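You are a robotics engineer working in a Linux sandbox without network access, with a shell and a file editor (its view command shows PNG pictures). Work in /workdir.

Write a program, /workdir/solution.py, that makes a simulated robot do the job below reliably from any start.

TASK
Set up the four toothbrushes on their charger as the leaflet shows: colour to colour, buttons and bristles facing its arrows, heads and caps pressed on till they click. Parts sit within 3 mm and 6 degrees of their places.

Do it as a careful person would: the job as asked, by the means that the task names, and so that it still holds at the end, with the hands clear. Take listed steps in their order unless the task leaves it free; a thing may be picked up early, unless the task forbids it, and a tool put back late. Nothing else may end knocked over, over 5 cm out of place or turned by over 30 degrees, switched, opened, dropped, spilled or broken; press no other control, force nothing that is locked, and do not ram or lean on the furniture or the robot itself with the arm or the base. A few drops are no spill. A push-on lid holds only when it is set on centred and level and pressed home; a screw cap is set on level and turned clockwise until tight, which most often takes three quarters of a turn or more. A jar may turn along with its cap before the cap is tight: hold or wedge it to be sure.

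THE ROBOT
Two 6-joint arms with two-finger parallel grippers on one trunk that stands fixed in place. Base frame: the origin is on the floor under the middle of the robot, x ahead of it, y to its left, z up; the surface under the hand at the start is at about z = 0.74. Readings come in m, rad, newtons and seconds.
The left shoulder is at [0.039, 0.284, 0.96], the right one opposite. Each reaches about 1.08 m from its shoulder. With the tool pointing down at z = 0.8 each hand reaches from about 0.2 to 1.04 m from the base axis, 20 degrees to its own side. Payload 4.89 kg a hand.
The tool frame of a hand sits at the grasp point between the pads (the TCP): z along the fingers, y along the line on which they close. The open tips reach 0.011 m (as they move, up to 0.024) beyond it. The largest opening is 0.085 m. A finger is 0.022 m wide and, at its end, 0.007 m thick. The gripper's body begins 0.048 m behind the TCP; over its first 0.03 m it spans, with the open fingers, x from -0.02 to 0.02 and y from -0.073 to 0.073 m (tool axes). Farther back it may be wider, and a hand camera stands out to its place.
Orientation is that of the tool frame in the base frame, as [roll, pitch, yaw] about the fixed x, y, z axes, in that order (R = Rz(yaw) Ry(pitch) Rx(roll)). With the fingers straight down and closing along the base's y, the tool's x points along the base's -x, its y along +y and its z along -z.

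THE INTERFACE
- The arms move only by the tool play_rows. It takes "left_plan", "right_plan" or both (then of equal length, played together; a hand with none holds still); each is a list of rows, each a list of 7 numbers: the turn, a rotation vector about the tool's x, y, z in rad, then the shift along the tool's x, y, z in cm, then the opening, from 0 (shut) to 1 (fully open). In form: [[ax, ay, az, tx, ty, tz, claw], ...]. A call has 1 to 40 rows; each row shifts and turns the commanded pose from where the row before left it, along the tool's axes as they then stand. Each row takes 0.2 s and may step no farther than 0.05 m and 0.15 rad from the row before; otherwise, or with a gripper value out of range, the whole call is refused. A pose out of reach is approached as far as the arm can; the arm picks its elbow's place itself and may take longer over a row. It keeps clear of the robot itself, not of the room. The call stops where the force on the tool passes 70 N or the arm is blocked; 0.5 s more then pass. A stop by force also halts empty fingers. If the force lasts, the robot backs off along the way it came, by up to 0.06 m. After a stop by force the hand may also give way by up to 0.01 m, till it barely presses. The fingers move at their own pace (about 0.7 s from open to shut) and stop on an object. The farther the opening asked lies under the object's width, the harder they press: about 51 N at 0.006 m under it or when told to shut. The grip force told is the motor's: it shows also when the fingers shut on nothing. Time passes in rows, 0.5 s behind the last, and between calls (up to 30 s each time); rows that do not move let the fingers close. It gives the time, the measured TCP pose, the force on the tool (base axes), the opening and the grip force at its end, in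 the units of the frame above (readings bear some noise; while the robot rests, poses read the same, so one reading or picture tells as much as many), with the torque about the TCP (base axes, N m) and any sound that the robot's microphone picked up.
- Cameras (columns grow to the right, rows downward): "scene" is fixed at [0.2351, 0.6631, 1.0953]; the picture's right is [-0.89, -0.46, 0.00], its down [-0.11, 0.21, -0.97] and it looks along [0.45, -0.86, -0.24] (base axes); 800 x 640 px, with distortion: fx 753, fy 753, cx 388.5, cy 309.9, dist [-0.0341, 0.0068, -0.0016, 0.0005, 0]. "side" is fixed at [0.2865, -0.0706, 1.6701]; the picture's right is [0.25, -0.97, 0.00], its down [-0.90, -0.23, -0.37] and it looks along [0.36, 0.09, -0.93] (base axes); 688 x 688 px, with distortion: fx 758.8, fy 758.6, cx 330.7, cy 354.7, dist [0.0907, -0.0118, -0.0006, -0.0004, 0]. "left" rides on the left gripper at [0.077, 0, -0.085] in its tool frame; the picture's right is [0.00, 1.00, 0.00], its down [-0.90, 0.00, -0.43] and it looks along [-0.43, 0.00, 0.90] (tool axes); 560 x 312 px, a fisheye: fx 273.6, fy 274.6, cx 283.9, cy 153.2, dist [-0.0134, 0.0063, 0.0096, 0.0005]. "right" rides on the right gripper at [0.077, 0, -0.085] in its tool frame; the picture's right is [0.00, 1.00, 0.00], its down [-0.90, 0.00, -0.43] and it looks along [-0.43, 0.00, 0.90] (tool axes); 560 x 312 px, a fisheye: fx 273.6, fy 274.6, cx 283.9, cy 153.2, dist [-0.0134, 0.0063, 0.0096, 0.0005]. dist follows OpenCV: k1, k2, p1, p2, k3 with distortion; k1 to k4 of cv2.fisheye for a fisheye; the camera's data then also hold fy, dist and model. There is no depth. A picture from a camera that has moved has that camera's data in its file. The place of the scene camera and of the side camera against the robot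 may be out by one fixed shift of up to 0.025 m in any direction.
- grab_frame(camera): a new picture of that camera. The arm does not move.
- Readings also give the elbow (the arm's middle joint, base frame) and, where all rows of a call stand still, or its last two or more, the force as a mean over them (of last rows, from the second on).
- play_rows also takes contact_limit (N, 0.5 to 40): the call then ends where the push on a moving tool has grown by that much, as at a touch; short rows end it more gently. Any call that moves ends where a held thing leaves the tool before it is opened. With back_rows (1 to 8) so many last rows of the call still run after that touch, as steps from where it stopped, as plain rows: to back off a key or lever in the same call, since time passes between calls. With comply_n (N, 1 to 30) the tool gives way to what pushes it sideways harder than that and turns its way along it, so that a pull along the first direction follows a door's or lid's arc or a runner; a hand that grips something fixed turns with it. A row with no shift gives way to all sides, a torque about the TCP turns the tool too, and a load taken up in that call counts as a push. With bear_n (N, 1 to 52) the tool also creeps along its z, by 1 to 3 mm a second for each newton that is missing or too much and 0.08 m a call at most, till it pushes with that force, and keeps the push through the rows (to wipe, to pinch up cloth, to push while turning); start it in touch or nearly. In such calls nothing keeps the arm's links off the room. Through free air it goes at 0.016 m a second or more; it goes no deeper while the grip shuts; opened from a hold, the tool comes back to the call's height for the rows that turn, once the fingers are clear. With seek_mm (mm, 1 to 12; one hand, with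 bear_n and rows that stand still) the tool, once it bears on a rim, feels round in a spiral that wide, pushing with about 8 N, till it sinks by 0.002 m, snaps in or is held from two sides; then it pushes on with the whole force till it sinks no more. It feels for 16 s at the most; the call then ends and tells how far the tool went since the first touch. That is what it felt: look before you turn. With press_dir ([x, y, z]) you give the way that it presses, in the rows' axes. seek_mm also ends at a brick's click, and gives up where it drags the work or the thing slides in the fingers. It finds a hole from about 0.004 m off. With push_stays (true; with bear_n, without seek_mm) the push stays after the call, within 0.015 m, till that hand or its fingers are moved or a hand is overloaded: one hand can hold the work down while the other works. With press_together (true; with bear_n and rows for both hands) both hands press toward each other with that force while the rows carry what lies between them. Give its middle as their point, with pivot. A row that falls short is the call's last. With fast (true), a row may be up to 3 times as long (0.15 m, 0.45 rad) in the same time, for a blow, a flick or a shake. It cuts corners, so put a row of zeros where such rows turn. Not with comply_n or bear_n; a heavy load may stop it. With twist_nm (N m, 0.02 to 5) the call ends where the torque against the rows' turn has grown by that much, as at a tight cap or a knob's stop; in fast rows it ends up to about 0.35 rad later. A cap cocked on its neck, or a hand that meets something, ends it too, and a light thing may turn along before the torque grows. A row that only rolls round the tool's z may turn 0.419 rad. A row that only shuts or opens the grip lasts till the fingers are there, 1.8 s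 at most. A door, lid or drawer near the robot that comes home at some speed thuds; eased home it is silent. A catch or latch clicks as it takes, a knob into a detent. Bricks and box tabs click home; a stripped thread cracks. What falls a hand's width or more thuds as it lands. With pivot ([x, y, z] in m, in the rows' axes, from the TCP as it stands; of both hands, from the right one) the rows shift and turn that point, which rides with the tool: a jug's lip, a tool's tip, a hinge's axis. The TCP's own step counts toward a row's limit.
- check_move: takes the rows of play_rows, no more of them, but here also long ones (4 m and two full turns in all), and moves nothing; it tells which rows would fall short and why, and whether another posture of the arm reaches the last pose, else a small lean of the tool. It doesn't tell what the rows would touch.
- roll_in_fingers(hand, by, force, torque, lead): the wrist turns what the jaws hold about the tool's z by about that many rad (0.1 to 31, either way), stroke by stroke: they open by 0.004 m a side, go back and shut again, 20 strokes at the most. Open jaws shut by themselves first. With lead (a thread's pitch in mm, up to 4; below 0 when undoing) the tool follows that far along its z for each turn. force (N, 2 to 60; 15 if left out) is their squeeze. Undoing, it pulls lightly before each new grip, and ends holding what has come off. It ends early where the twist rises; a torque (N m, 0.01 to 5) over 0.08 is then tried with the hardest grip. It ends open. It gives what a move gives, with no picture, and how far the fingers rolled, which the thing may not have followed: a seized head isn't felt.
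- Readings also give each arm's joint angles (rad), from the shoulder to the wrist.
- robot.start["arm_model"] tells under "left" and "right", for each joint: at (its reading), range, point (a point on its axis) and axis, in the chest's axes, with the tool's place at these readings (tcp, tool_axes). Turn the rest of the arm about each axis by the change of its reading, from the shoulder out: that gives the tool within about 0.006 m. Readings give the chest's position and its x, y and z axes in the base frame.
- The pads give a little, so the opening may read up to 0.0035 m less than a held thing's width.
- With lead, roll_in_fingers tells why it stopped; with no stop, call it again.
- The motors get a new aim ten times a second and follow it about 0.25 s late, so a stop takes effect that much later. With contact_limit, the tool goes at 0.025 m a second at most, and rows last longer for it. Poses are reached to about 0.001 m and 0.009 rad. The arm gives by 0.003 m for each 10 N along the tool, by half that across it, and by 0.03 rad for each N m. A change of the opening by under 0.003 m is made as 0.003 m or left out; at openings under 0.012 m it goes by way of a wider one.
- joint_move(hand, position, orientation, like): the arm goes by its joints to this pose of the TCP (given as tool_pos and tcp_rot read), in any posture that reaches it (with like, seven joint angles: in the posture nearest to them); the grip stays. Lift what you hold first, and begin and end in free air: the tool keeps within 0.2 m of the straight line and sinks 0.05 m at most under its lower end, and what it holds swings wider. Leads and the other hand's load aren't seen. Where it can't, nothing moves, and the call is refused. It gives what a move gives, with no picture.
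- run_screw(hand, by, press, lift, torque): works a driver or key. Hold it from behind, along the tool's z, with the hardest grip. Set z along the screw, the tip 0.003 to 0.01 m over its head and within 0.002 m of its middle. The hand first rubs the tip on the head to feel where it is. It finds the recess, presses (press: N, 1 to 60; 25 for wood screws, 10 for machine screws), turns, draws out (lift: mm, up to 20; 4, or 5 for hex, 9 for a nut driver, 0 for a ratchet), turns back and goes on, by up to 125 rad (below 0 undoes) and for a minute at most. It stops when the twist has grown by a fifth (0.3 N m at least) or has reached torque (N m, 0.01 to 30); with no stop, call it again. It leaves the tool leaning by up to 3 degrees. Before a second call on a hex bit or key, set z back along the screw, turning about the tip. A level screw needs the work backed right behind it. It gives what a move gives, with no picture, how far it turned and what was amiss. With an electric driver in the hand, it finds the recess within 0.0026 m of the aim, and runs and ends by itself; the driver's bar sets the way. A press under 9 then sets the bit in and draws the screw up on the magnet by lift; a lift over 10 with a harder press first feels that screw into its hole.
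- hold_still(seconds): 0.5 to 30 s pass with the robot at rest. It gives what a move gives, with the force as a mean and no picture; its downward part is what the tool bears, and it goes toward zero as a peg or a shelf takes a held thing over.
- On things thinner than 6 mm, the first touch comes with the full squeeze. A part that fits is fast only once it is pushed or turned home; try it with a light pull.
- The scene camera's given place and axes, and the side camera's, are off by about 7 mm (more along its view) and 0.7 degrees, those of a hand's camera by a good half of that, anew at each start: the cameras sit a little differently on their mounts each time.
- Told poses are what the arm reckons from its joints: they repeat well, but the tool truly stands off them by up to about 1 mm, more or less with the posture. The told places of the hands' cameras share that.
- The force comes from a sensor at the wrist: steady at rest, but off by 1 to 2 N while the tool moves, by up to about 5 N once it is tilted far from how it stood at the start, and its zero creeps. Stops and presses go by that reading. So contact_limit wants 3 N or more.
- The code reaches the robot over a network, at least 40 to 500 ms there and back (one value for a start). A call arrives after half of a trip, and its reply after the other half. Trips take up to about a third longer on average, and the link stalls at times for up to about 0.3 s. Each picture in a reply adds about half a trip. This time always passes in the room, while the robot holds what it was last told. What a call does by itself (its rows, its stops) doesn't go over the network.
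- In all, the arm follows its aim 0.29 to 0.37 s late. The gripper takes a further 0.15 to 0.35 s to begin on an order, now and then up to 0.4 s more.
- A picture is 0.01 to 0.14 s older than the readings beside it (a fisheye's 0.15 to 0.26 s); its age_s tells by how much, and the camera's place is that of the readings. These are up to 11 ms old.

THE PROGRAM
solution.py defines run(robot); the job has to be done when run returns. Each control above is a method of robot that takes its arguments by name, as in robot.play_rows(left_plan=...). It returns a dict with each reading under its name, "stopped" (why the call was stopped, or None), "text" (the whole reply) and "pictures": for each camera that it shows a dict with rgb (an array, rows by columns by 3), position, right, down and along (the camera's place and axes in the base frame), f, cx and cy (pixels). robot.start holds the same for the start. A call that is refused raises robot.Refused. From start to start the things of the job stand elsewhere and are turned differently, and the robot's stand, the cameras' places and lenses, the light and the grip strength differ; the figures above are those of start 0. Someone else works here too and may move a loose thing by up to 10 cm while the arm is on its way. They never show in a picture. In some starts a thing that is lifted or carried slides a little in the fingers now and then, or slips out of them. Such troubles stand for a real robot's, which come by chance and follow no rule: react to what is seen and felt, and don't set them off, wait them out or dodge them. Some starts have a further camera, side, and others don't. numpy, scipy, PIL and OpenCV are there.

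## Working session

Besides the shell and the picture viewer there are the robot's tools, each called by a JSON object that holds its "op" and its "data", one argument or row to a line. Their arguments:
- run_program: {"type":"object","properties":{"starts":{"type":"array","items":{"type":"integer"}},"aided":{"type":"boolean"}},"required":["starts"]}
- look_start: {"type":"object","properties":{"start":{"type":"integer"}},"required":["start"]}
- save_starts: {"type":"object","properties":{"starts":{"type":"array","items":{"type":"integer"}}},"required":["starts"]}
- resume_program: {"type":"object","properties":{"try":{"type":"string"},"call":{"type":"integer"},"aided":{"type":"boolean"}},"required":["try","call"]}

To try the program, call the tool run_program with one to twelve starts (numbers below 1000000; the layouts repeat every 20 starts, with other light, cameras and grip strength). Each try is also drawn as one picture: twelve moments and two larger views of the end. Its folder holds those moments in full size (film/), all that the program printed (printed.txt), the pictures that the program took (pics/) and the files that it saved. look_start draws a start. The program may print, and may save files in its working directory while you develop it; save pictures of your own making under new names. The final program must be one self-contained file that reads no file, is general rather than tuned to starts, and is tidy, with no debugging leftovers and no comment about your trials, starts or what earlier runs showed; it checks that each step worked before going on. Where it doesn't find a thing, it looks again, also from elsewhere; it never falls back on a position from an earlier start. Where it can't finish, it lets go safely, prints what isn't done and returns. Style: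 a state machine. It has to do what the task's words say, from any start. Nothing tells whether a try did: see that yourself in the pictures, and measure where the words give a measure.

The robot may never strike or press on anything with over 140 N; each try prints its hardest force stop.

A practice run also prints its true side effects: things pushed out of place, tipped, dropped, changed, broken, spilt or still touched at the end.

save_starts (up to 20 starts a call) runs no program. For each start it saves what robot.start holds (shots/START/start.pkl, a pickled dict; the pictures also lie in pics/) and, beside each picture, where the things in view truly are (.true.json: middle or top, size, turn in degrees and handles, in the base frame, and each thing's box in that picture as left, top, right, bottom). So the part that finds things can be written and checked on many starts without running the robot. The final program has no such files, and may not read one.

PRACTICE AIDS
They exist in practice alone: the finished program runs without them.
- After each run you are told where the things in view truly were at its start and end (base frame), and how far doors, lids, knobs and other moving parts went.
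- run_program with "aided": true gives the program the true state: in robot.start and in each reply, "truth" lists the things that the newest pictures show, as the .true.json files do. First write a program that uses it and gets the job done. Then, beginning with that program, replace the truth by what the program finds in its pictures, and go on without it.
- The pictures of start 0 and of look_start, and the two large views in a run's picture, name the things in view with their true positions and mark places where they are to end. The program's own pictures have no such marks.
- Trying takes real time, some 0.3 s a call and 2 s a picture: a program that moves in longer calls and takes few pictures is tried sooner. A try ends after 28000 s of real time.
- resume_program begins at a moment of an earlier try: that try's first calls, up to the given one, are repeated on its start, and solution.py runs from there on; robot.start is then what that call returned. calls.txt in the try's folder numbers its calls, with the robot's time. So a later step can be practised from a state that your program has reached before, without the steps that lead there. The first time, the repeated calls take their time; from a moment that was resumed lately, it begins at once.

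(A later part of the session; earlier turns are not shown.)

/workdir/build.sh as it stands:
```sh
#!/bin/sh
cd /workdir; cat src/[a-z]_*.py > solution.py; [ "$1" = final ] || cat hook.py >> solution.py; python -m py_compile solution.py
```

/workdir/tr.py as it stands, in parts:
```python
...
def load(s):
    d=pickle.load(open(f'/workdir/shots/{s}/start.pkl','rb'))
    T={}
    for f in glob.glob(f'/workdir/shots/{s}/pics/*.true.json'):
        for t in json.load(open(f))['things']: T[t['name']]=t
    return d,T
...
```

{"op": "run_program", "data": {
  "starts": [112,113,114,115,116,117,118,119,121,124,131,142],
  "aided": false
}}

```text
start 112: the program ran to its end; ended at 1761 s after 654 calls; force stops 0; side effects: none; picture: runs/016_start112/film.png
truly, at the start (base frame, m): family charger middle [0.622, -0.169, 0.769], turned -170.0 degrees; blue toothbrush handle middle [0.74, 0.1, 0.82], turned -65.0 degrees; orange toothbrush handle middle [0.64, 0.1, 0.82], turned -130.0 degrees; green toothbrush handle middle [0.79, 0.18, 0.82], turned -40.0 degrees; pink toothbrush handle middle [0.69, 0.18, 0.82], turned -105.0 degrees; blue brush head middle [0.74, -0.29, 0.785], turned -120.0 degrees; blue brush cap middle [0.746, -0.028, 0.762], turned 6.0 degrees; orange brush head middle [0.65, -0.38, 0.785], turned -55.0 degrees; orange brush cap middle [0.885, -0.095, 0.762], turned -72.0 degrees; green brush head middle [0.65, -0.29, 0.785], turned -80.0 degrees; green brush cap middle [0.82, 0.059, 0.762], turned 30.0 degrees; pink brush head middle [0.74, -0.38, 0.785], turned -140.0 degrees; pink brush cap middle [0.807, 0.119, 0.762], turned -167.0 degrees; toothbrush board middle [0.74, -0.1, 0.751], turned -90.0 degrees
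truly, at the end (base frame, m): family charger middle [0.474, -0.101, 0.759], turned -90.0 degrees; blue toothbrush handle middle [0.481, -0.01, 0.826], turned -91.0 degrees; orange toothbrush handle middle [0.481, -0.071, 0.826], turned -90.0 degrees; green toothbrush handle middle [0.481, -0.131, 0.826], turned -90.0 degrees; pink toothbrush handle middle [0.481, -0.191, 0.826], turned -90.0 degrees; blue brush head middle [0.481, -0.01, 0.913], turned -90.0 degrees; blue brush cap middle [0.481, -0.01, 0.936], turned -20.0 degrees; orange brush head middle [0.481, -0.071, 0.913], turned -90.0 degrees; orange brush cap middle [0.481, -0.071, 0.936], turned 0.0 degrees; green brush head middle [0.481, -0.131, 0.913], turned -90.0 degrees; green brush cap middle [0.481, -0.131, 0.936], turned 15.0 degrees; pink brush head middle [0.481, -0.191, 0.913], turned -90.0 degrees; pink brush cap middle [0.481, -0.191, 0.936], turned 48.0 degrees
truly, parts that move: entrance handle turns from 0 (shut) to 35 (open) degrees: -0 at the start, -0 to -0 on the way, -0 at the end
All four toothbrushes are set up.

start 113: the program ran to its end; ended at 1569 s after 678 calls; force stops 0; side effects: none; picture: runs/016_start113/film.png
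truly, at the start (base frame, m): family charger middle [0.593, -0.015, 0.766], turned -71.0 degrees; blue toothbrush handle middle [0.79, 0.2, 0.82], turned -65.0 degrees; orange toothbrush handle middle [0.69, 0.2, 0.82], turned -130.0 degrees; green toothbrush handle middle [0.84, 0.28, 0.82], turned -40.0 degrees; pink toothbrush handle middle [0.74, 0.28, 0.82], turned -105.0 degrees; blue brush head middle [0.79, -0.19, 0.785], turned -120.0 degrees; blue brush cap middle [0.841, -0.227, 0.762], turned 75.0 degrees; orange brush head middle [0.7, -0.28, 0.785], turned -55.0 degrees; orange brush cap middle [0.931, -0.15, 0.762], turned 88.0 degrees; green brush head middle [0.7, -0.19, 0.785], turned -80.0 degrees; green brush cap middle [0.898, 0.2, 0.762], turned 161.0 degrees; pink brush head middle [0.79, -0.28, 0.785], turned -140.0 degrees; pink brush cap middle [0.926, 0.078, 0.762], turned 30.0 degrees; toothbrush board middle [0.79, 0.0, 0.751], turned -90.0 degrees
truly, at the end (base frame, m): family charger middle [0.534, 0.0, 0.759], turned -90.0 degrees; blue toothbrush handle middle [0.541, 0.09, 0.826], turned -91.0 degrees; orange toothbrush handle middle [0.54, 0.03, 0.826], turned -91.0 degrees; green toothbrush handle middle [0.54, -0.031, 0.826], turned -94.0 degrees; pink toothbrush handle middle [0.54, -0.091, 0.826], turned -89.0 degrees; blue brush head middle [0.541, 0.09, 0.913], turned -90.0 degrees; blue brush cap middle [0.541, 0.09, 0.936], turned 22.0 degrees; orange brush head middle [0.54, 0.03, 0.913], turned -90.0 degrees; orange brush cap middle [0.54, 0.03, 0.936], turned 166.0 degrees; green brush head middle [0.54, -0.031, 0.913], turned -90.0 degrees; green brush cap middle [0.54, -0.031, 0.936], turned 166.0 degrees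; pink brush head middle [0.54, -0.091, 0.913], turned -90.0 degrees; pink brush cap middle [0.54, -0.091, 0.936], turned -179.0 degrees
truly, parts that move: entrance handle turns from 0 (shut) to 35 (open) degrees: -0 at the start, -0 to -0 on the way, -0 at the end
pick: the green handle does not show where it was
line_up: the right arm stopped on its way: stopped in row 10 (right hand): the held thing left the tool; the commanded pose is now the measured one
line_up: the right arm stopped on its way: stopped in row 8 (right hand): the held thing left the tool; the commanded pose is now the measured one
All four toothbrushes are set up.

start 114: the program ran to its end; ended at 1403 s after 610 calls; force stops 0; side effects: none; picture: runs/016_start114/film.png
truly, at the start (base frame, m): family charger middle [0.495, 0.05, 0.769], turned 129.0 degrees; blue toothbrush handle middle [0.641, 0.221, 0.82], turned -67.0 degrees; orange toothbrush handle middle [0.541, 0.225, 0.82], turned -132.0 degrees; green toothbrush handle middle [0.694, 0.299, 0.82], turned -42.0 degrees; pink toothbrush handle middle [0.594, 0.303, 0.82], turned -107.0 degrees; blue brush head middle [0.626, -0.169, 0.785], turned -122.0 degrees; blue brush cap middle [0.731, -0.13, 0.762], turned 123.0 degrees; orange brush head middle [0.533, -0.255, 0.785], turned -57.0 degrees; orange brush cap middle [0.67, -0.127, 0.762], turned 176.0 degrees; green brush head middle [0.536, -0.165, 0.785], turned -82.0 degrees; green brush cap middle [0.726, 0.011, 0.762], turned -132.0 degrees; pink brush head middle [0.623, -0.259, 0.785], turned -142.0 degrees; pink brush cap middle [0.814, 0.005, 0.752], turned 6.0 degrees; entrance handle middle [0.987, 0.495, 1.06], turned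 to -0.0 degrees (shut 0.0, open 35.0); toothbrush board middle [0.633, 0.021, 0.751], turned -92.0 degrees
truly, at the end (base frame, m): family charger middle [0.375, 0.02, 0.759], turned -90.0 degrees; blue toothbrush handle middle [0.382, 0.11, 0.826], turned -90.0 degrees; orange toothbrush handle middle [0.381, 0.05, 0.826], turned -90.0 degrees; green toothbrush handle middle [0.382, -0.01, 0.826], turned -91.0 degrees; pink toothbrush handle middle [0.381, -0.069, 0.826], turned -90.0 degrees; blue brush head middle [0.382, 0.11, 0.913], turned -90.0 degrees; blue brush cap middle [0.382, 0.11, 0.936], turned 155.0 degrees; orange brush head middle [0.381, 0.05, 0.913], turned -90.0 degrees; orange brush cap middle [0.382, 0.05, 0.936], turned 106.0 degrees; green brush head middle [0.382, -0.01, 0.913], turned -90.0 degrees; green brush cap middle [0.382, -0.01, 0.936], turned 1.0 degrees; pink brush head middle [0.381, -0.069, 0.913], turned -90.0 degrees; pink brush cap middle [0.381, -0.069, 0.936], turned -101.0 degrees
truly, parts that move: entrance handle turns from 0 (shut) to 35 (open) degrees: -0 at the start, -0 to -0 on the way, -0 at the end
line_up: the right arm stopped on its way: stopped in row 9 (right hand): the held thing left the tool; the commanded pose is now the measured one
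line_up: the right arm stopped on its way: stopped in row 12 (right hand): the held thing left the tool; the commanded pose is now the measured one
set_down: the right arm stopped on its way: stopped in row 14 (right hand): the held thing left the tool; the commanded pose is now the measured one
All four toothbrushes are set up.

start 115: the program ran to its end; ended at 1399 s after 576 calls; force stops 0; side effects: none; picture: runs/016_start115/film.png
truly, at the start (base frame, m): family charger middle [0.556, -0.008, 0.769], turned -34.0 degrees; blue toothbrush handle middle [0.689, 0.162, 0.82], turned -70.0 degrees; orange toothbrush handle middle [0.589, 0.17, 0.82], turned -135.0 degrees; green toothbrush handle middle [0.745, 0.238, 0.82], turned -45.0 degrees; pink toothbrush handle middle [0.645, 0.246, 0.82], turned -110.0 degrees; blue brush head middle [0.657, -0.227, 0.785], turned -125.0 degrees; blue brush cap middle [0.719, -0.029, 0.762], turned 68.0 degrees; orange brush head middle [0.56, -0.309, 0.785], turned -60.0 degrees; orange brush cap middle [0.704, -0.236, 0.762], turned 123.0 degrees; green brush head middle [0.568, -0.219, 0.785], turned -85.0 degrees; green brush cap middle [0.833, 0.169, 0.762], turned -45.0 degrees; pink brush head middle [0.65, -0.316, 0.785], turned -145.0 degrees; pink brush cap middle [0.859, 0.046, 0.756], turned -26.0 degrees; toothbrush board middle [0.673, -0.037, 0.751], turned -95.0 degrees; toothbrush leaflet middle [0.969, -0.08, 0.873], turned -91.0 degrees
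truly, at the end (base frame, m): family charger middle [0.416, 0.0, 0.759], turned -90.0 degrees; blue toothbrush handle middle [0.421, 0.09, 0.826], turned -91.0 degrees; orange toothbrush handle middle [0.421, 0.03, 0.826], turned -92.0 degrees; green toothbrush handle middle [0.422, -0.031, 0.826], turned -90.0 degrees; pink toothbrush handle middle [0.422, -0.09, 0.826], turned -91.0 degrees; blue brush head middle [0.421, 0.09, 0.913], turned -90.0 degrees; blue brush cap middle [0.421, 0.09, 0.936], turned 15.0 degrees; orange brush head middle [0.421, 0.03, 0.913], turned -92.0 degrees; orange brush cap middle [0.421, 0.03, 0.936], turned 0.0 degrees; green brush head middle [0.422, -0.031, 0.913], turned -90.0 degrees; green brush cap middle [0.422, -0.03, 0.936], turned -1.0 degrees; pink brush head middle [0.422, -0.09, 0.913], turned -91.0 degrees; pink brush cap middle [0.422, -0.09, 0.936], turned 9.0 degrees
truly, parts that move: entrance handle turns from 0 (shut) to 35 (open) degrees: -0 at the start, -0 to -0 on the way, -0 at the end
line_up: the left arm stopped on its way: stopped in row 6 (left hand): the held thing left the tool; the commanded pose is now the measured one
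set_down: the left arm stopped on its way: stopped in row 28 (left hand): the held thing left the tool; the commanded pose is now the measured one
All four toothbrushes are set up.

start 116: the program ran to its end; ended at 1460 s after 583 calls; force stops 0; side effects: none; picture: runs/016_start116/film.png
truly, at the start (base frame, m): family charger middle [0.644, -0.029, 0.769], turned -156.0 degrees; blue toothbrush handle middle [0.788, 0.116, 0.82], turned -70.0 degrees; orange toothbrush handle middle [0.689, 0.124, 0.82], turned -135.0 degrees; green toothbrush handle middle [0.845, 0.191, 0.82], turned -45.0 degrees; pink toothbrush handle middle [0.745, 0.2, 0.82], turned -110.0 degrees; blue brush head middle [0.755, -0.273, 0.785], turned -125.0 degrees; blue brush cap middle [0.916, -0.104, 0.762], turned -91.0 degrees; orange brush head middle [0.657, -0.355, 0.785], turned -60.0 degrees; orange brush cap middle [0.841, 0.104, 0.762], turned 165.0 degrees; green brush head middle [0.665, -0.265, 0.785], turned -85.0 degrees; green brush cap middle [0.971, -0.056, 0.752], turned -180.0 degrees; pink brush head middle [0.747, -0.362, 0.785], turned -145.0 degrees; pink brush cap middle [0.795, -0.117, 0.762], turned -71.0 degrees; toothbrush board middle [0.771, -0.083, 0.751], turned -95.0 degrees
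truly, at the end (base frame, m): family charger middle [0.514, -0.06, 0.759], turned -90.0 degrees; blue toothbrush handle middle [0.519, 0.029, 0.826], turned -91.0 degrees; orange toothbrush handle middle [0.521, -0.03, 0.826], turned -90.0 degrees; green toothbrush handle middle [0.521, -0.091, 0.826], turned -90.0 degrees; pink toothbrush handle middle [0.521, -0.151, 0.826], turned -90.0 degrees; blue brush head middle [0.52, 0.029, 0.913], turned -90.0 degrees; blue brush cap middle [0.52, 0.029, 0.936], turned -2.0 degrees; orange brush head middle [0.521, -0.03, 0.913], turned -90.0 degrees; orange brush cap middle [0.521, -0.03, 0.936], turned 0.0 degrees; green brush head middle [0.521, -0.091, 0.913], turned -90.0 degrees; green brush cap middle [0.521, -0.09, 0.936], turned -146.0 degrees; pink brush head middle [0.521, -0.151, 0.913], turned -90.0 degrees; pink brush cap middle [0.521, -0.151, 0.936], turned 0.0 degrees
truly, parts that move: entrance handle turns from 0 (shut) to 35 (open) degrees: -0 at the start, -0 to -0 on the way, -0 at the end
All four toothbrushes are set up.

start 117: the program ran to its end; ended at 1200 s after 494 calls; force stops 0; side effects: none; picture: runs/016_start117/film.png
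truly, at the start (base frame, m): family charger middle [0.571, -0.032, 0.769], turned -10.0 degrees; blue toothbrush handle middle [0.683, 0.214, 0.82], turned -64.0 degrees; orange toothbrush handle middle [0.583, 0.213, 0.82], turned -129.0 degrees; green toothbrush handle middle [0.732, 0.295, 0.82], turned -39.0 degrees; pink toothbrush handle middle [0.632, 0.294, 0.82], turned -104.0 degrees; blue brush head middle [0.688, -0.176, 0.785], turned -119.0 degrees; blue brush cap middle [0.782, 0.182, 0.762], turned 52.0 degrees; orange brush head middle [0.599, -0.267, 0.785], turned -54.0 degrees; orange brush cap middle [0.749, -0.19, 0.762], turned -26.0 degrees; green brush head middle [0.598, -0.177, 0.785], turned -79.0 degrees; green brush cap middle [0.71, 0.089, 0.762], turned 143.0 degrees; pink brush head middle [0.689, -0.266, 0.785], turned -139.0 degrees; pink brush cap middle [0.82, 0.063, 0.762], turned -15.0 degrees; toothbrush board middle [0.686, 0.014, 0.751], turned -89.0 degrees
truly, at the end (base frame, m): family charger middle [0.434, -0.001, 0.759], turned -90.0 degrees; blue toothbrush handle middle [0.441, 0.09, 0.826], turned -90.0 degrees; orange toothbrush handle middle [0.441, 0.029, 0.826], turned -89.0 degrees; green toothbrush handle middle [0.441, -0.03, 0.826], turned -90.0 degrees; pink toothbrush handle middle [0.441, -0.09, 0.826], turned -89.0 degrees; blue brush head middle [0.441, 0.09, 0.913], turned -90.0 degrees; blue brush cap middle [0.441, 0.09, 0.936], turned 4.0 degrees; orange brush head middle [0.441, 0.029, 0.913], turned -90.0 degrees; orange brush cap middle [0.441, 0.029, 0.936], turned -1.0 degrees; green brush head middle [0.441, -0.03, 0.913], turned -90.0 degrees; green brush cap middle [0.441, -0.03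, 0.936], turned 17.0 degrees; pink brush head middle [0.441, -0.09, 0.913], turned -90.0 degrees; pink brush cap middle [0.441, -0.09, 0.936], turned -15.0 degrees
truly, parts that move: entrance handle turns from 0 (shut) to 35 (open) degrees: -0 at the start, -0 to -0 on the way, -0 at the end
All four toothbrushes are set up.

start 118: the program ran to its end; ended at 1072 s after 493 calls; force stops 0; side effects: none; picture: runs/016_start118/film.png
truly, at the start (base frame, m): family charger middle [0.529, -0.027, 0.769], turned 157.0 degrees; blue toothbrush handle middle [0.685, 0.167, 0.82], turned -65.0 degrees; orange toothbrush handle middle [0.585, 0.167, 0.82], turned -130.0 degrees; green toothbrush handle middle [0.734, 0.248, 0.82], turned -40.0 degrees; pink toothbrush handle middle [0.634, 0.247, 0.82], turned -105.0 degrees; blue brush head middle [0.686, -0.223, 0.785], turned -120.0 degrees; blue brush cap middle [0.805, -0.08, 0.762], turned 135.0 degrees; orange brush head middle [0.596, -0.313, 0.785], turned -55.0 degrees; orange brush cap middle [0.731, -0.071, 0.762], turned -161.0 degrees; green brush head middle [0.596, -0.223, 0.785], turned -80.0 degrees; green brush cap middle [0.793, -0.158, 0.762], turned 71.0 degrees; pink brush head middle [0.686, -0.313, 0.785], turned -140.0 degrees; pink brush cap middle [0.748, 0.155, 0.762], turned 137.0 degrees; toothbrush board middle [0.685, -0.033, 0.751], turned -90.0 degrees
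truly, at the end (base frame, m): family charger middle [0.435, -0.04, 0.759], turned -90.0 degrees; blue toothbrush handle middle [0.44, 0.05, 0.826], turned -91.0 degrees; orange toothbrush handle middle [0.441, -0.009, 0.826], turned -90.0 degrees; green toothbrush handle middle [0.44, -0.07, 0.826], turned -90.0 degrees; pink toothbrush handle middle [0.441, -0.13, 0.826], turned -90.0 degrees; blue brush head middle [0.441, 0.05, 0.913], turned -90.0 degrees; blue brush cap middle [0.441, 0.05, 0.936], turned -2.0 degrees; orange brush head middle [0.441, -0.009, 0.913], turned -90.0 degrees; orange brush cap middle [0.441, -0.009, 0.936], turned -15.0 degrees; green brush head middle [0.44, -0.07, 0.913], turned -90.0 degrees; green brush cap middle [0.441, -0.07, 0.936], turned 0.0 degrees; pink brush head middle [0.441, -0.13, 0.913], turned -90.0 degrees; pink brush cap middle [0.441, -0.13, 0.936], turned 18.0 degrees
truly, parts that move: entrance handle turns from 0 (shut) to 35 (open) degrees: -0 at the start, -0 to -0 on the way, -0 at the end
All four toothbrushes are set up.

start 119: the program ran to its end; ended at 1138 s after 489 calls; force stops 0; side effects: none; picture: runs/016_start119/film.png
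truly, at the start (base frame, m): family charger middle [0.519, -0.138, 0.768], turned -1.0 degrees; blue toothbrush handle middle [0.684, 0.088, 0.82], turned -65.0 degrees; orange toothbrush handle middle [0.584, 0.087, 0.82], turned -130.0 degrees; green toothbrush handle middle [0.734, 0.168, 0.82], turned -40.0 degrees; pink toothbrush handle middle [0.634, 0.167, 0.82], turned -105.0 degrees; blue brush head middle [0.686, -0.302, 0.785], turned -120.0 degrees; blue brush cap middle [0.764, 0.065, 0.762], turned -20.0 degrees; orange brush head middle [0.596, -0.393, 0.785], turned -55.0 degrees; orange brush cap middle [0.804, -0.197, 0.762], turned 73.0 degrees; green brush head middle [0.596, -0.303, 0.785], turned -80.0 degrees; green brush cap middle [0.748, -0.157, 0.762], turned -21.0 degrees; pink brush head middle [0.686, -0.392, 0.785], turned -140.0 degrees; pink brush cap middle [0.796, -0.261, 0.762], turned -23.0 degrees; toothbrush board middle [0.685, -0.112, 0.751], turned -90.0 degrees
truly, at the end (base frame, m): family charger middle [0.434, -0.12, 0.759], turned -90.0 degrees; blue toothbrush handle middle [0.441, -0.03, 0.826], turned -90.0 degrees; orange toothbrush handle middle [0.44, -0.091, 0.826], turned -90.0 degrees; green toothbrush handle middle [0.44, -0.15, 0.826], turned -90.0 degrees; pink toothbrush handle middle [0.439, -0.21, 0.826], turned -89.0 degrees; blue brush head middle [0.441, -0.03, 0.913], turned -90.0 degrees; blue brush cap middle [0.44, -0.03, 0.936], turned -10.0 degrees; orange brush head middle [0.44, -0.09, 0.913], turned -90.0 degrees; orange brush cap middle [0.44, -0.09, 0.936], turned 1.0 degrees; green brush head middle [0.44, -0.15, 0.913], turned -90.0 degrees; green brush cap middle [0.44, -0.15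, 0.936], turned 0.0 degrees; pink brush head middle [0.44, -0.21, 0.913], turned -90.0 degrees; pink brush cap middle [0.44, -0.21, 0.936], turned 0.0 degrees
truly, parts that move: entrance handle turns from 0 (shut) to 35 (open) degrees: -0 at the start, -0 to -0 on the way, -0 at the end
All four toothbrushes are set up.

start 121: the program ran to its end; ended at 1396 s after 533 calls; force stops 0; side effects: none; picture: runs/016_start121/film.png
truly, at the start (base frame, m): family charger middle [0.638, -0.145, 0.769], turned 56.0 degrees; blue toothbrush handle middle [0.737, 0.039, 0.82], turned -66.0 degrees; orange toothbrush handle middle [0.637, 0.041, 0.82], turned -131.0 degrees; green toothbrush handle middle [0.789, 0.118, 0.82], turned -41.0 degrees; pink toothbrush handle middle [0.689, 0.12, 0.82], turned -106.0 degrees; blue brush head middle [0.73, -0.351, 0.785], turned -121.0 degrees; blue brush cap middle [0.827, 0.025, 0.762], turned -46.0 degrees; orange brush head middle [0.638, -0.439, 0.785], turned -56.0 degrees; orange brush cap middle [0.823, -0.183, 0.762], turned 119.0 degrees; green brush head middle [0.64, -0.349, 0.785], turned -81.0 degrees; green brush cap middle [0.795, -0.369, 0.762], turned -32.0 degrees; pink brush head middle [0.728, -0.441, 0.785], turned -141.0 degrees; pink brush cap middle [0.883, -0.332, 0.762], turned -1.0 degrees; toothbrush board middle [0.733, -0.161, 0.751], turned -91.0 degrees
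truly, at the end (base frame, m): family charger middle [0.474, -0.159, 0.759], turned -90.0 degrees; blue toothbrush handle middle [0.48, -0.069, 0.826], turned -88.0 degrees; orange toothbrush handle middle [0.48, -0.129, 0.826], turned -90.0 degrees; green toothbrush handle middle [0.48, -0.189, 0.826], turned -90.0 degrees; pink toothbrush handle middle [0.48, -0.25, 0.826], turned -89.0 degrees; blue brush head middle [0.48, -0.069, 0.913], turned -90.0 degrees; blue brush cap middle [0.48, -0.069, 0.936], turned 0.0 degrees; orange brush head middle [0.48, -0.129, 0.913], turned -90.0 degrees; orange brush cap middle [0.48, -0.129, 0.936], turned 14.0 degrees; green brush head middle [0.48, -0.189, 0.913], turned -90.0 degrees; green brush cap middle [0.48, -0.189, 0.936], turned -3.0 degrees; pink brush head middle [0.48, -0.25, 0.913], turned -89.0 degrees; pink brush cap middle [0.48, -0.25, 0.936], turned 5.0 degrees
truly, parts that move: entrance handle turns from 0 (shut) to 35 (open) degrees: -0 at the start, -0 to -0 on the way, -0 at the end
pick: the green handle does not show where it was
All four toothbrushes are set up.

start 124: the program ran to its end; ended at 1156 s after 514 calls; force stops 0; side effects: none; picture: runs/016_start124/film.png
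truly, at the start (base frame, m): family charger middle [0.557, -0.077, 0.769], turned 116.0 degrees; blue toothbrush handle middle [0.689, 0.079, 0.82], turned -70.0 degrees; orange toothbrush handle middle [0.589, 0.087, 0.82], turned -135.0 degrees; green toothbrush handle middle [0.745, 0.154, 0.82], turned -45.0 degrees; pink toothbrush handle middle [0.645, 0.162, 0.82], turned -110.0 degrees; blue brush head middle [0.657, -0.31, 0.785], turned -125.0 degrees; blue brush cap middle [0.784, -0.001, 0.762], turned -76.0 degrees; orange brush head middle [0.56, -0.393, 0.785], turned -60.0 degrees; orange brush cap middle [0.733, -0.277, 0.762], turned 14.0 degrees; green brush head middle [0.568, -0.303, 0.785], turned -85.0 degrees; green brush cap middle [0.873, -0.254, 0.752], turned -179.0 degrees; pink brush head middle [0.65, -0.4, 0.785], turned -145.0 degrees; pink brush cap middle [0.824, -0.127, 0.762], turned -170.0 degrees; toothbrush board middle [0.673, -0.121, 0.751], turned -95.0 degrees
truly, at the end (base frame, m): family charger middle [0.394, -0.019, 0.759], turned -90.0 degrees; blue toothbrush handle middle [0.4, 0.072, 0.826], turned -91.0 degrees; orange toothbrush handle middle [0.4, 0.011, 0.826], turned -91.0 degrees; green toothbrush handle middle [0.4, -0.049, 0.826], turned -90.0 degrees; pink toothbrush handle middle [0.399, -0.108, 0.826], turned -89.0 degrees; blue brush head middle [0.4, 0.072, 0.913], turned -90.0 degrees; blue brush cap middle [0.4, 0.072, 0.936], turned 0.0 degrees; orange brush head middle [0.4, 0.011, 0.913], turned -90.0 degrees; orange brush cap middle [0.4, 0.011, 0.936], turned 0.0 degrees; green brush head middle [0.4, -0.049, 0.913], turned -91.0 degrees; green brush cap middle [0.4, -0.049, 0.936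], turned 88.0 degrees; pink brush head middle [0.4, -0.109, 0.913], turned -90.0 degrees; pink brush cap middle [0.4, -0.109, 0.936], turned -61.0 degrees
truly, parts that move: entrance handle turns from 0 (shut) to 35 (open) degrees: -0 at the start, -0 to -0 on the way, -0 at the end
All four toothbrushes are set up.

start 131: the program ran to its end; ended at 2006 s after 783 calls; force stops 0; side effects: none; picture: runs/016_start131/film.png
truly, at the start (base frame, m): family charger middle [0.655, -0.03, 0.769], turned -174.0 degrees; blue toothbrush handle middle [0.781, 0.084, 0.82], turned -65.0 degrees; orange toothbrush handle middle [0.681, 0.084, 0.82], turned -130.0 degrees; green toothbrush handle middle [0.832, 0.163, 0.82], turned -40.0 degrees; pink toothbrush handle middle [0.732, 0.164, 0.82], turned -105.0 degrees; blue brush head middle [0.778, -0.306, 0.785], turned -120.0 degrees; blue brush cap middle [0.919, 0.0, 0.762], turned 65.0 degrees; orange brush head middle [0.688, -0.396, 0.785], turned -55.0 degrees; orange brush cap middle [0.891, -0.199, 0.762], turned -144.0 degrees; green brush head middle [0.688, -0.306, 0.785], turned -80.0 degrees; green brush cap middle [0.862, -0.3, 0.762], turned 128.0 degrees; pink brush head middle [0.778, -0.396, 0.785], turned -140.0 degrees; pink brush cap middle [0.824, -0.128, 0.762], turned -80.0 degrees
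truly, at the end (base frame, m): family charger middle [0.514, -0.12, 0.759], turned -90.0 degrees; blue toothbrush handle middle [0.52, -0.03, 0.826], turned -91.0 degrees; orange toothbrush handle middle [0.52, -0.091, 0.826], turned -90.0 degrees; green toothbrush handle middle [0.521, -0.151, 0.826], turned -89.0 degrees; pink toothbrush handle middle [0.521, -0.211, 0.826], turned -89.0 degrees; blue brush head middle [0.52, -0.03, 0.913], turned -90.0 degrees; blue brush cap middle [0.52, -0.03, 0.936], turned -153.0 degrees; orange brush head middle [0.52, -0.091, 0.913], turned -90.0 degrees; orange brush cap middle [0.52, -0.091, 0.936], turned 14.0 degrees; green brush head middle [0.521, -0.151, 0.913], turned -90.0 degrees; green brush cap middle [0.521, -0.151, 0.936], turned 0.0 degrees; pink brush head middle [0.521, -0.211, 0.913], turned -90.0 degrees; pink brush cap middle [0.521, -0.211, 0.936], turned 2.0 degrees
truly, parts that move: entrance handle turns from 0 (shut) to 35 (open) degrees: -0 at the start, -0 to -0 on the way, -0 at the end
pick: the green handle does not show where it was
All four toothbrushes are set up.

start 142: the program ran to its end; ended at 1217 s after 512 calls; force stops 0; side effects: none; picture: runs/016_start142/film.png
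truly, at the start (base frame, m): family charger middle [0.616, 0.078, 0.768], turned 54.0 degrees; blue toothbrush handle middle [0.786, 0.258, 0.82], turned -66.0 degrees; orange toothbrush handle middle [0.686, 0.26, 0.82], turned -131.0 degrees; green toothbrush handle middle [0.837, 0.338, 0.82], turned -41.0 degrees; pink toothbrush handle middle [0.737, 0.339, 0.82], turned -106.0 degrees; blue brush head middle [0.779, -0.132, 0.785], turned -121.0 degrees; blue brush cap middle [0.89, -0.031, 0.762], turned -173.0 degrees; orange brush head middle [0.687, -0.22, 0.785], turned -56.0 degrees; orange brush cap middle [0.879, 0.267, 0.762], turned -20.0 degrees; green brush head middle [0.689, -0.13, 0.785], turned -81.0 degrees; green brush cap middle [0.812, 0.028, 0.762], turned 22.0 degrees; pink brush head middle [0.777, -0.222, 0.785], turned -141.0 degrees; pink brush cap middle [0.803, -0.056, 0.762], turned 150.0 degrees
truly, at the end (base frame, m): family charger middle [0.514, 0.0, 0.759], turned -90.0 degrees; blue toothbrush handle middle [0.52, 0.09, 0.826], turned -91.0 degrees; orange toothbrush handle middle [0.52, 0.03, 0.826], turned -90.0 degrees; green toothbrush handle middle [0.521, -0.03, 0.826], turned -91.0 degrees; pink toothbrush handle middle [0.52, -0.09, 0.826], turned -90.0 degrees; blue brush head middle [0.52, 0.09, 0.913], turned -90.0 degrees; blue brush cap middle [0.52, 0.09, 0.936], turned -1.0 degrees; orange brush head middle [0.52, 0.031, 0.913], turned -90.0 degrees; orange brush cap middle [0.52, 0.031, 0.936], turned 1.0 degrees; green brush head middle [0.521, -0.03, 0.913], turned -90.0 degrees; green brush cap middle [0.521, -0.03, 0.936], turned 21.0 degrees; pink brush head middle [0.52, -0.09, 0.913], turned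 -90.0 degrees; pink brush cap middle [0.52, -0.09, 0.936], turned -31.0 degrees
truly, parts that move: entrance handle turns from 0 (shut) to 35 (open) degrees: -0 at the start, -0 to -0 on the way, -0 at the end
All four toothbrushes are set up.
```

```bash
cd /workdir && md5sum solution.py runs/016_start131/solution.py && grep -c "left the tool" runs/016_*/printed.txt | sed 's/runs.016_//; s/.printed.txt//' | tr '\n' ' '; echo
python - <<'E'
import json,glob,cv2,numpy as np
ims=[]
for d in sorted(glob.glob('runs/016_*')):
    F=sorted(glob.glob(d+'/pics/*_left.json')+glob.glob(d+'/pics/*_right.json'));hi=[]
    for f in F:
        j=json.load(open(f));p=j.get('position') or j['camera']['position'];n=int(f.split('/')[-1].split('_')[0])
        if p[2]>1.085 and n: hi.append(n)
    groups=[g for g in np.split(hi,np.flatnonzero(np.diff(hi)>6)+1) if len(g)>8]
    print(d[-3:],'survey pictures:',[(int(g[0]),len(g)) for g in groups])
    im=cv2.imread(F[-2][:-4]+'png')[::-1,::-1][:,90:470].copy();cv2.putText(im,d[-3:],(5,25),0,.8,(0,255,255),2);ims.append(im)
cv2.imwrite('pics/a.png',np.vstack([np.hstack(ims[i:i+4]) for i in (0,4,8)]))
E
```

```text
fdd85384d515da2e44c88883c018bb7d  solution.py
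fdd85384d515da2e44c88883c018bb7d  runs/016_start131/solution.py
start112:0 start113:2 start114:3 start115:2 start116:0 start117:0 start118:0 start119:0 start121:0 start124:0 start131:0 start142:0 
112 survey pictures: [(5, 12), (89, 12)]
113 survey pictures: [(5, 12), (83, 12), (326, 12), (537, 12)]
114 survey pictures: [(5, 12), (86, 12), (406, 12), (485, 12), (527, 12)]
115 survey pictures: [(5, 12), (85, 12), (132, 12), (550, 12)]
116 survey pictures: [(5, 12), (88, 12)]
117 survey pictures: [(5, 12), (84, 12)]
118 survey pictures: [(5, 12), (82, 12)]
119 survey pictures: [(5, 12), (85, 12)]
121 survey pictures: [(5, 12), (89, 12)]
124 survey pictures: [(5, 12), (86, 12)]
131 survey pictures: [(5, 12), (87, 12)]
142 survey pictures: [(5, 12), (87, 12)]
```

View /workdir/pics/a.png

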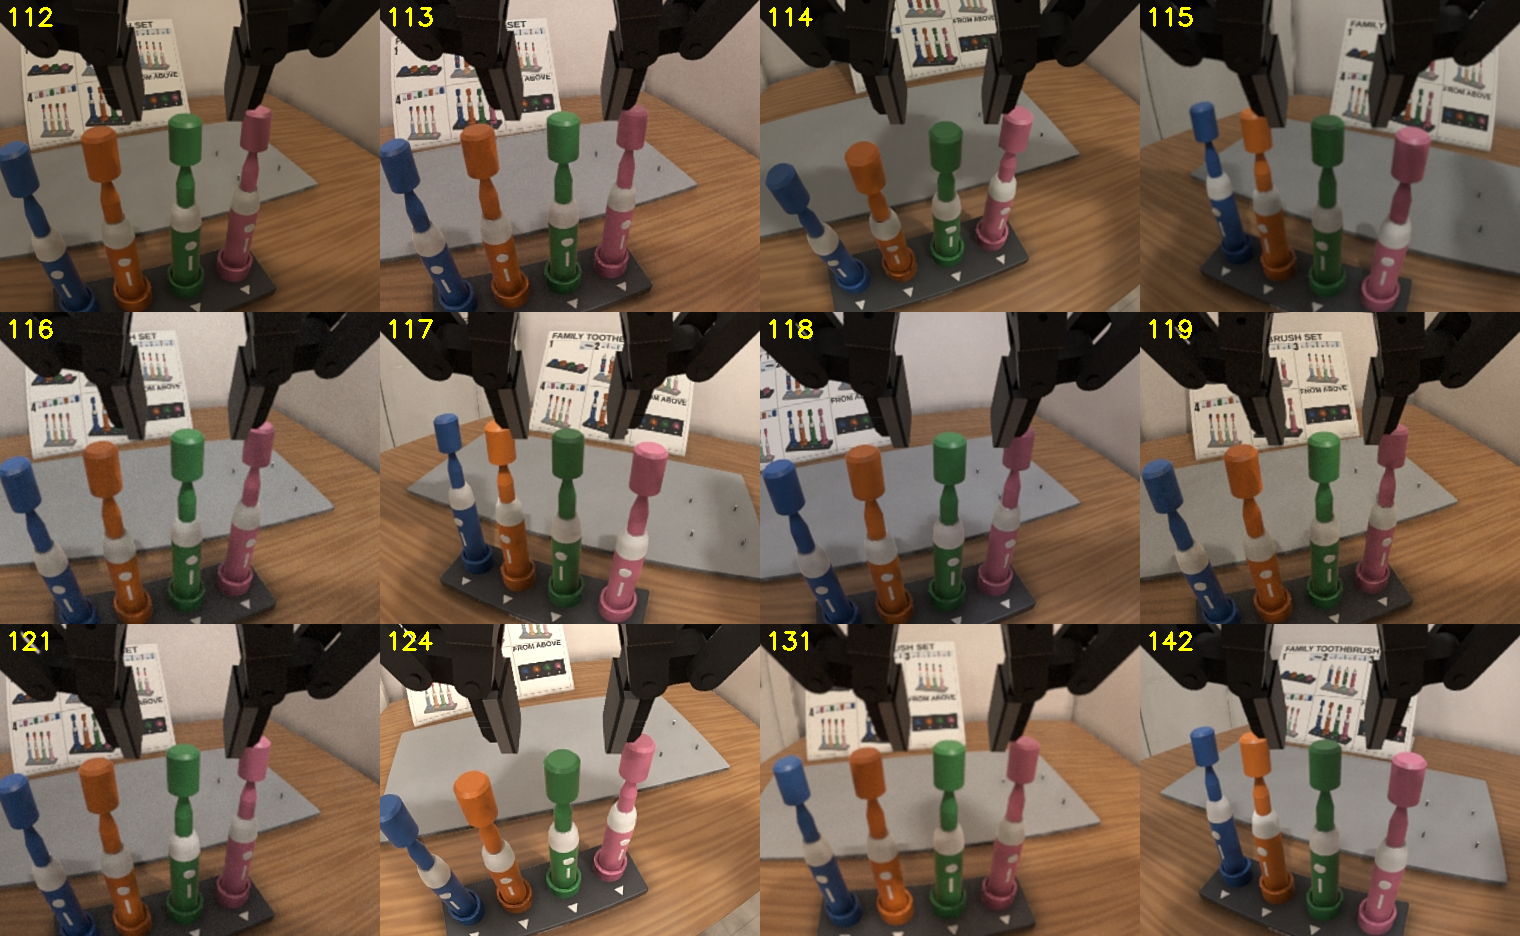

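View /workdir/runs/016_start131/film.png

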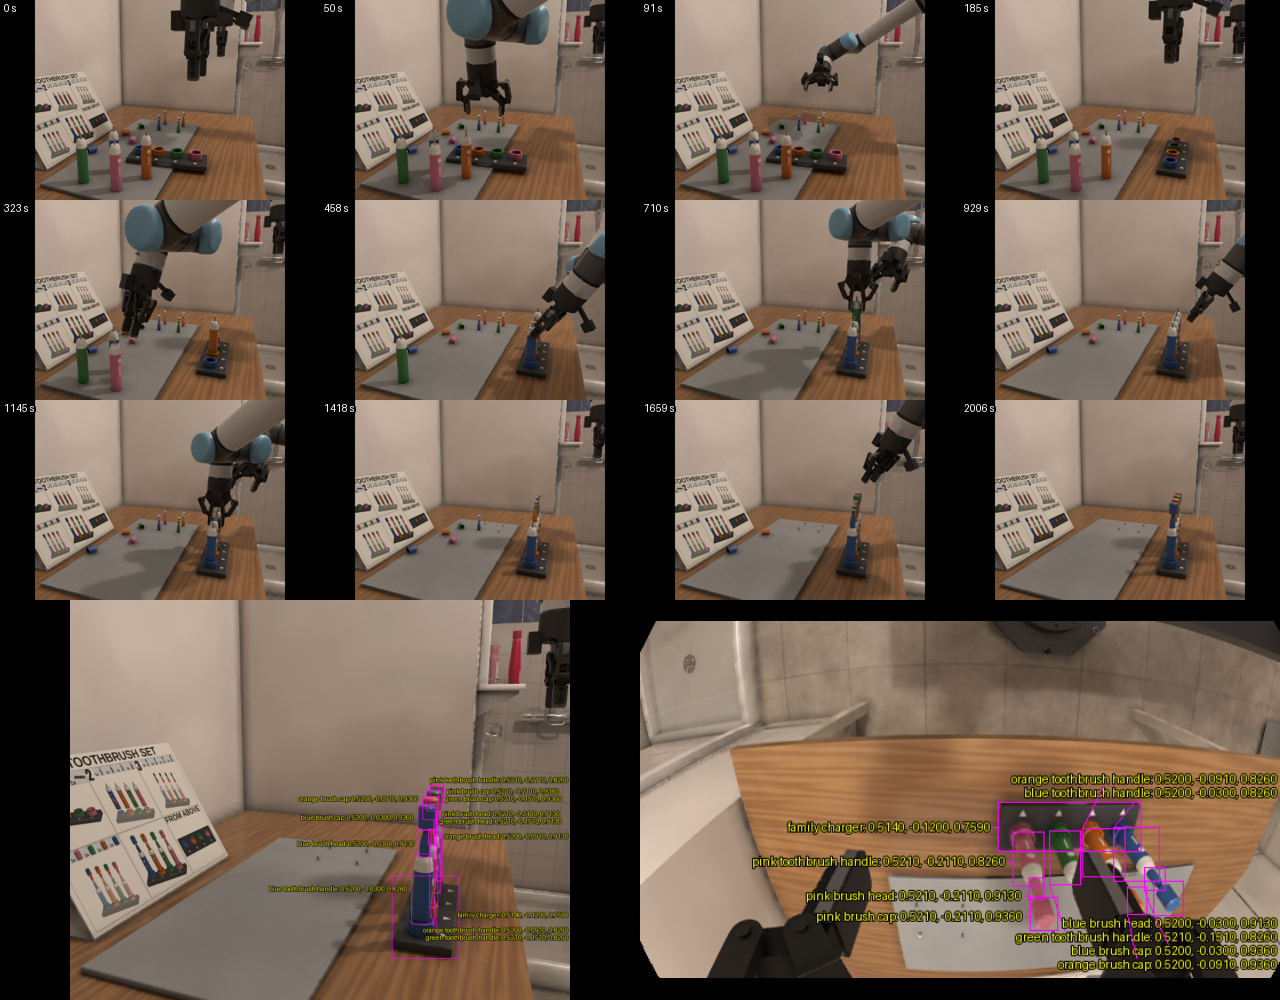

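```bash
cd /workdir && cp solution.py good_016.py && cp -r src src_016 && ./build.sh
```

```text
(no output)
```

{"op": "run_program", "data": {
  "starts": [131,112],
  "aided": true
}}

```text
start 131: the program ran to its end; ended at 1347 s after 543 calls; force stops 0; side effects: none; picture: runs/017_start131/film.png
truly, at the start (base frame, m): family charger middle [0.655, -0.03, 0.769], turned -174.0 degrees; blue toothbrush handle middle [0.781, 0.084, 0.82], turned -65.0 degrees; orange toothbrush handle middle [0.681, 0.084, 0.82], turned -130.0 degrees; green toothbrush handle middle [0.832, 0.163, 0.82], turned -40.0 degrees; pink toothbrush handle middle [0.732, 0.164, 0.82], turned -105.0 degrees; blue brush head middle [0.778, -0.306, 0.785], turned -120.0 degrees; blue brush cap middle [0.919, 0.0, 0.762], turned 65.0 degrees; orange brush head middle [0.688, -0.396, 0.785], turned -55.0 degrees; orange brush cap middle [0.891, -0.199, 0.762], turned -144.0 degrees; green brush head middle [0.688, -0.306, 0.785], turned -80.0 degrees; green brush cap middle [0.862, -0.3, 0.762], turned 128.0 degrees; pink brush head middle [0.778, -0.396, 0.785], turned -140.0 degrees; pink brush cap middle [0.824, -0.128, 0.762], turned -80.0 degrees
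truly, at the end (base frame, m): family charger middle [0.515, -0.12, 0.759], turned -90.0 degrees; blue toothbrush handle middle [0.52, -0.031, 0.826], turned -91.0 degrees; orange toothbrush handle middle [0.521, -0.09, 0.826], turned -91.0 degrees; green toothbrush handle middle [0.521, -0.151, 0.826], turned -91.0 degrees; pink toothbrush handle middle [0.521, -0.211, 0.826], turned -90.0 degrees; blue brush head middle [0.52, -0.03, 0.913], turned -90.0 degrees; blue brush cap middle [0.52, -0.03, 0.936], turned 74.0 degrees; orange brush head middle [0.521, -0.09, 0.913], turned -90.0 degrees; orange brush cap middle [0.521, -0.09, 0.936], turned 1.0 degrees; green brush head middle [0.521, -0.151, 0.913], turned -90.0 degrees; green brush cap middle [0.522, -0.151, 0.936], turned 0.0 degrees; pink brush head middle [0.521, -0.211, 0.913], turned -90.0 degrees; pink brush cap middle [0.521, -0.211, 0.936], turned 0.0 degrees
truly, parts that move: entrance handle turns from 0 (shut) to 35 (open) degrees: -0 at the start, -0 to -0 on the way, -0 at the end
setbacks 0 open []

start 112: the program ran to its end; ended at 1458 s after 549 calls; force stops 0; side effects: none; picture: runs/017_start112/film.png
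truly, at the start (base frame, m): family charger middle [0.622, -0.169, 0.769], turned -170.0 degrees; blue toothbrush handle middle [0.74, 0.1, 0.82], turned -65.0 degrees; orange toothbrush handle middle [0.64, 0.1, 0.82], turned -130.0 degrees; green toothbrush handle middle [0.79, 0.18, 0.82], turned -40.0 degrees; pink toothbrush handle middle [0.69, 0.18, 0.82], turned -105.0 degrees; blue brush head middle [0.74, -0.29, 0.785], turned -120.0 degrees; blue brush cap middle [0.746, -0.028, 0.762], turned 6.0 degrees; orange brush head middle [0.65, -0.38, 0.785], turned -55.0 degrees; orange brush cap middle [0.885, -0.095, 0.762], turned -72.0 degrees; green brush head middle [0.65, -0.29, 0.785], turned -80.0 degrees; green brush cap middle [0.82, 0.059, 0.762], turned 30.0 degrees; pink brush head middle [0.74, -0.38, 0.785], turned -140.0 degrees; pink brush cap middle [0.807, 0.119, 0.762], turned -167.0 degrees; toothbrush board middle [0.74, -0.1, 0.751], turned -90.0 degrees
truly, at the end (base frame, m): family charger middle [0.475, -0.1, 0.759], turned -90.0 degrees; blue toothbrush handle middle [0.482, -0.01, 0.826], turned -91.0 degrees; orange toothbrush handle middle [0.481, -0.07, 0.826], turned -91.0 degrees; green toothbrush handle middle [0.481, -0.13, 0.826], turned -91.0 degrees; pink toothbrush handle middle [0.48, -0.19, 0.826], turned -90.0 degrees; blue brush head middle [0.482, -0.01, 0.913], turned -90.0 degrees; blue brush cap middle [0.482, -0.01, 0.936], turned -13.0 degrees; orange brush head middle [0.48, -0.07, 0.913], turned -90.0 degrees; orange brush cap middle [0.48, -0.07, 0.936], turned -1.0 degrees; green brush head middle [0.481, -0.13, 0.913], turned -91.0 degrees; green brush cap middle [0.481, -0.13, 0.936], turned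 16.0 degrees; pink brush head middle [0.48, -0.19, 0.913], turned -90.0 degrees; pink brush cap middle [0.48, -0.19, 0.936], turned -165.0 degrees
truly, parts that move: entrance handle turns from 0 (shut) to 35 (open) degrees: -0 at the start, -0 to -0 on the way, -0 at the end
setbacks 0 open []
```

```bash
cd /workdir && cp good_016.py solution.py; python summ.py 017; for s in 131 112; do echo == $s; grep -E "measure_seated.*(handle|charger)|twist cpu" runs/017_start$s/trace.txt | sed 's/ \+/ /g; s/fit measure_seated//; s/\[ \?0\.[0-9]* \+-\?0\.[0-9]* \+0\.[78][0-9]* *\] tilt/tilt/' | cut -c1-125 | head -22; done
```

```text
== 017_start112 [549 1458s] END setbacks 0
== 017_start131 [543 1347s] END setbacks 0
    [487 1216s] NOTE pick: the blue cap does not show where it was
== 131
[119 312s]  [0.99 1. ] moved 1.5 0.8 orange handle tilt 0.0 yaw -90.6 | err [ 0.2 -0.3 0.3] T 0 -90.0
[119 312s]  [1. 0.99] moved 0.7 0.0 charger tilt 0.0 yaw -89.7 | err [-0. -0.2 0.3] T 0 -90.0
[147 390s]  [0.98 0.98] moved 0.9 0.2 pink handle tilt 0.1 yaw -89.9 | err [0.6 0.3 0.5] T 0 -89.0
[147 390s]  [1. 0.99] moved 1.2 0.1 charger tilt 0.0 yaw -89.8 | err [-0. -0.4 0.2] T 0 -90.0
[175 462s]  [0.83 0.96] moved 1.9 0.6 blue handle tilt 0.1 yaw -89.4 | err [ 1.4 0.1 -0.3] T 0 -90.0
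[175 462s]  [0.99 0.97] moved 1.4 0.1 charger tilt 0.0 yaw -89.8 | err [ 0.5 -0.5 -0.1] T 0 -90.0
[203 534s]  [0.98 0.97] moved 4.3 0.2 green handle tilt 0.0 yaw -90.2 | err [ 3.3 -0.1 -1.6] T 0 -90.0
[203 534s]  [0.97 0.99] moved 0.7 0.1 charger tilt 0.1 yaw -89.8 | err [-0.3 -0.1 0. ] T 0 -90.0
[212 557s]  [0.96 0.77] moved 2.4 1.3 green handle tilt 0.1 yaw -90.0 | err [ 1.2 -0. -1.4] T 0 -90.0
[212 557s]  [0.99 1. ] moved 0.3 0.0 charger tilt 0.1 yaw -89.9 | err [-0.5 -0.2 0. ] T 0 -90.0
[248 642s]  [0.99 0.85] moved 1.1 0.6 orange handle tilt 0.1 yaw -91.2 | err [ 0.2 0. -0. ] T 0 -91.0
[283 722s]  [0.95 0.73] moved 1.0 1.1 green handle tilt 0.1 yaw -91.1 | err [0.8 0.4 0. ] T 0 -91.0
[319 804s]  [0.96 0.81] moved 0.9 0.1 pink handle tilt 0.1 yaw -89.9 | err [0.4 0.2 0.1] T 0 -90.0
[360 902s]  [0.83 0.84] moved 0.7 0.2 blue handle tilt 0.1 yaw -89.5 | err [ 1.2 -0.2 -0.1] T 0 -91.0
== 112
[119 330s]  [0.98 1. ] moved 0.3 0.5 orange handle tilt 0.0 yaw -90.6 | err [0.9 0.7 0.4] T 0 -90.0
[119 330s]  [1. 1.] moved 0.5 0.1 charger tilt 0.0 yaw -90.3 | err [0.3 0.3 0. ] T 0 -90.0
[147 409s]  [0.95 0.86] moved 0.5 0.3 pink handle tilt 0.1 yaw -90.8 | err [0.2 0.8 0.3] T 0 -90.0
[147 409s]  [1. 1.] moved 0.4 0.1 charger tilt 0.0 yaw -90.3 | err [-0.2 0.4 0. ] T 0 -90.0
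[175 485s]  [0.95 0.8 ] moved 1.6 0.1 blue handle tilt 0.1 yaw -90.2 | err [ 1.1 0.7 -0.1] T 0 -91.0
[175 485s]  [1. 0.95] moved 0.5 0.1 charger tilt 0.1 yaw -90.4 | err [ 0.1 0.2 -0.1] T 0 -90.0
[203 561s]  [0.96 0.96] moved 1.6 0.5 green handle tilt 0.1 yaw -90.9 | err [ 1.1 0.8 -0.9] T 0 -91.0
[203 561s]  [1. 0.99] moved 0.2 0.1 charger tilt 0.0 yaw -90.3 | err [-0.5 0.4 0.1] T 0 -90.0
[239 646s]  [0.93 0.75] moved 0.3 0.7 green handle tilt 0.1 yaw -91.9 | err [0.4 0.2 0.1] T 0 -90.0
[274 731s]  [0.99 1. ] moved 0.3 1.9 orange handle tilt 0.0 yaw -91.1 | err [0.6 0.7 0.1] T 0 -91.0
[314 833s]  [0.82 0.9 ] moved 0.7 2.4 blue handle tilt 0.1 yaw -90.2 | err [0.8 0.7 0.1] T 0 -91.0
[349 919s]  [0.95 0.75] moved 1.0 0.8 pink handle tilt 0.1 yaw -91.6 | err [-0.2 0.3 0.1] T 0 -90.0
```

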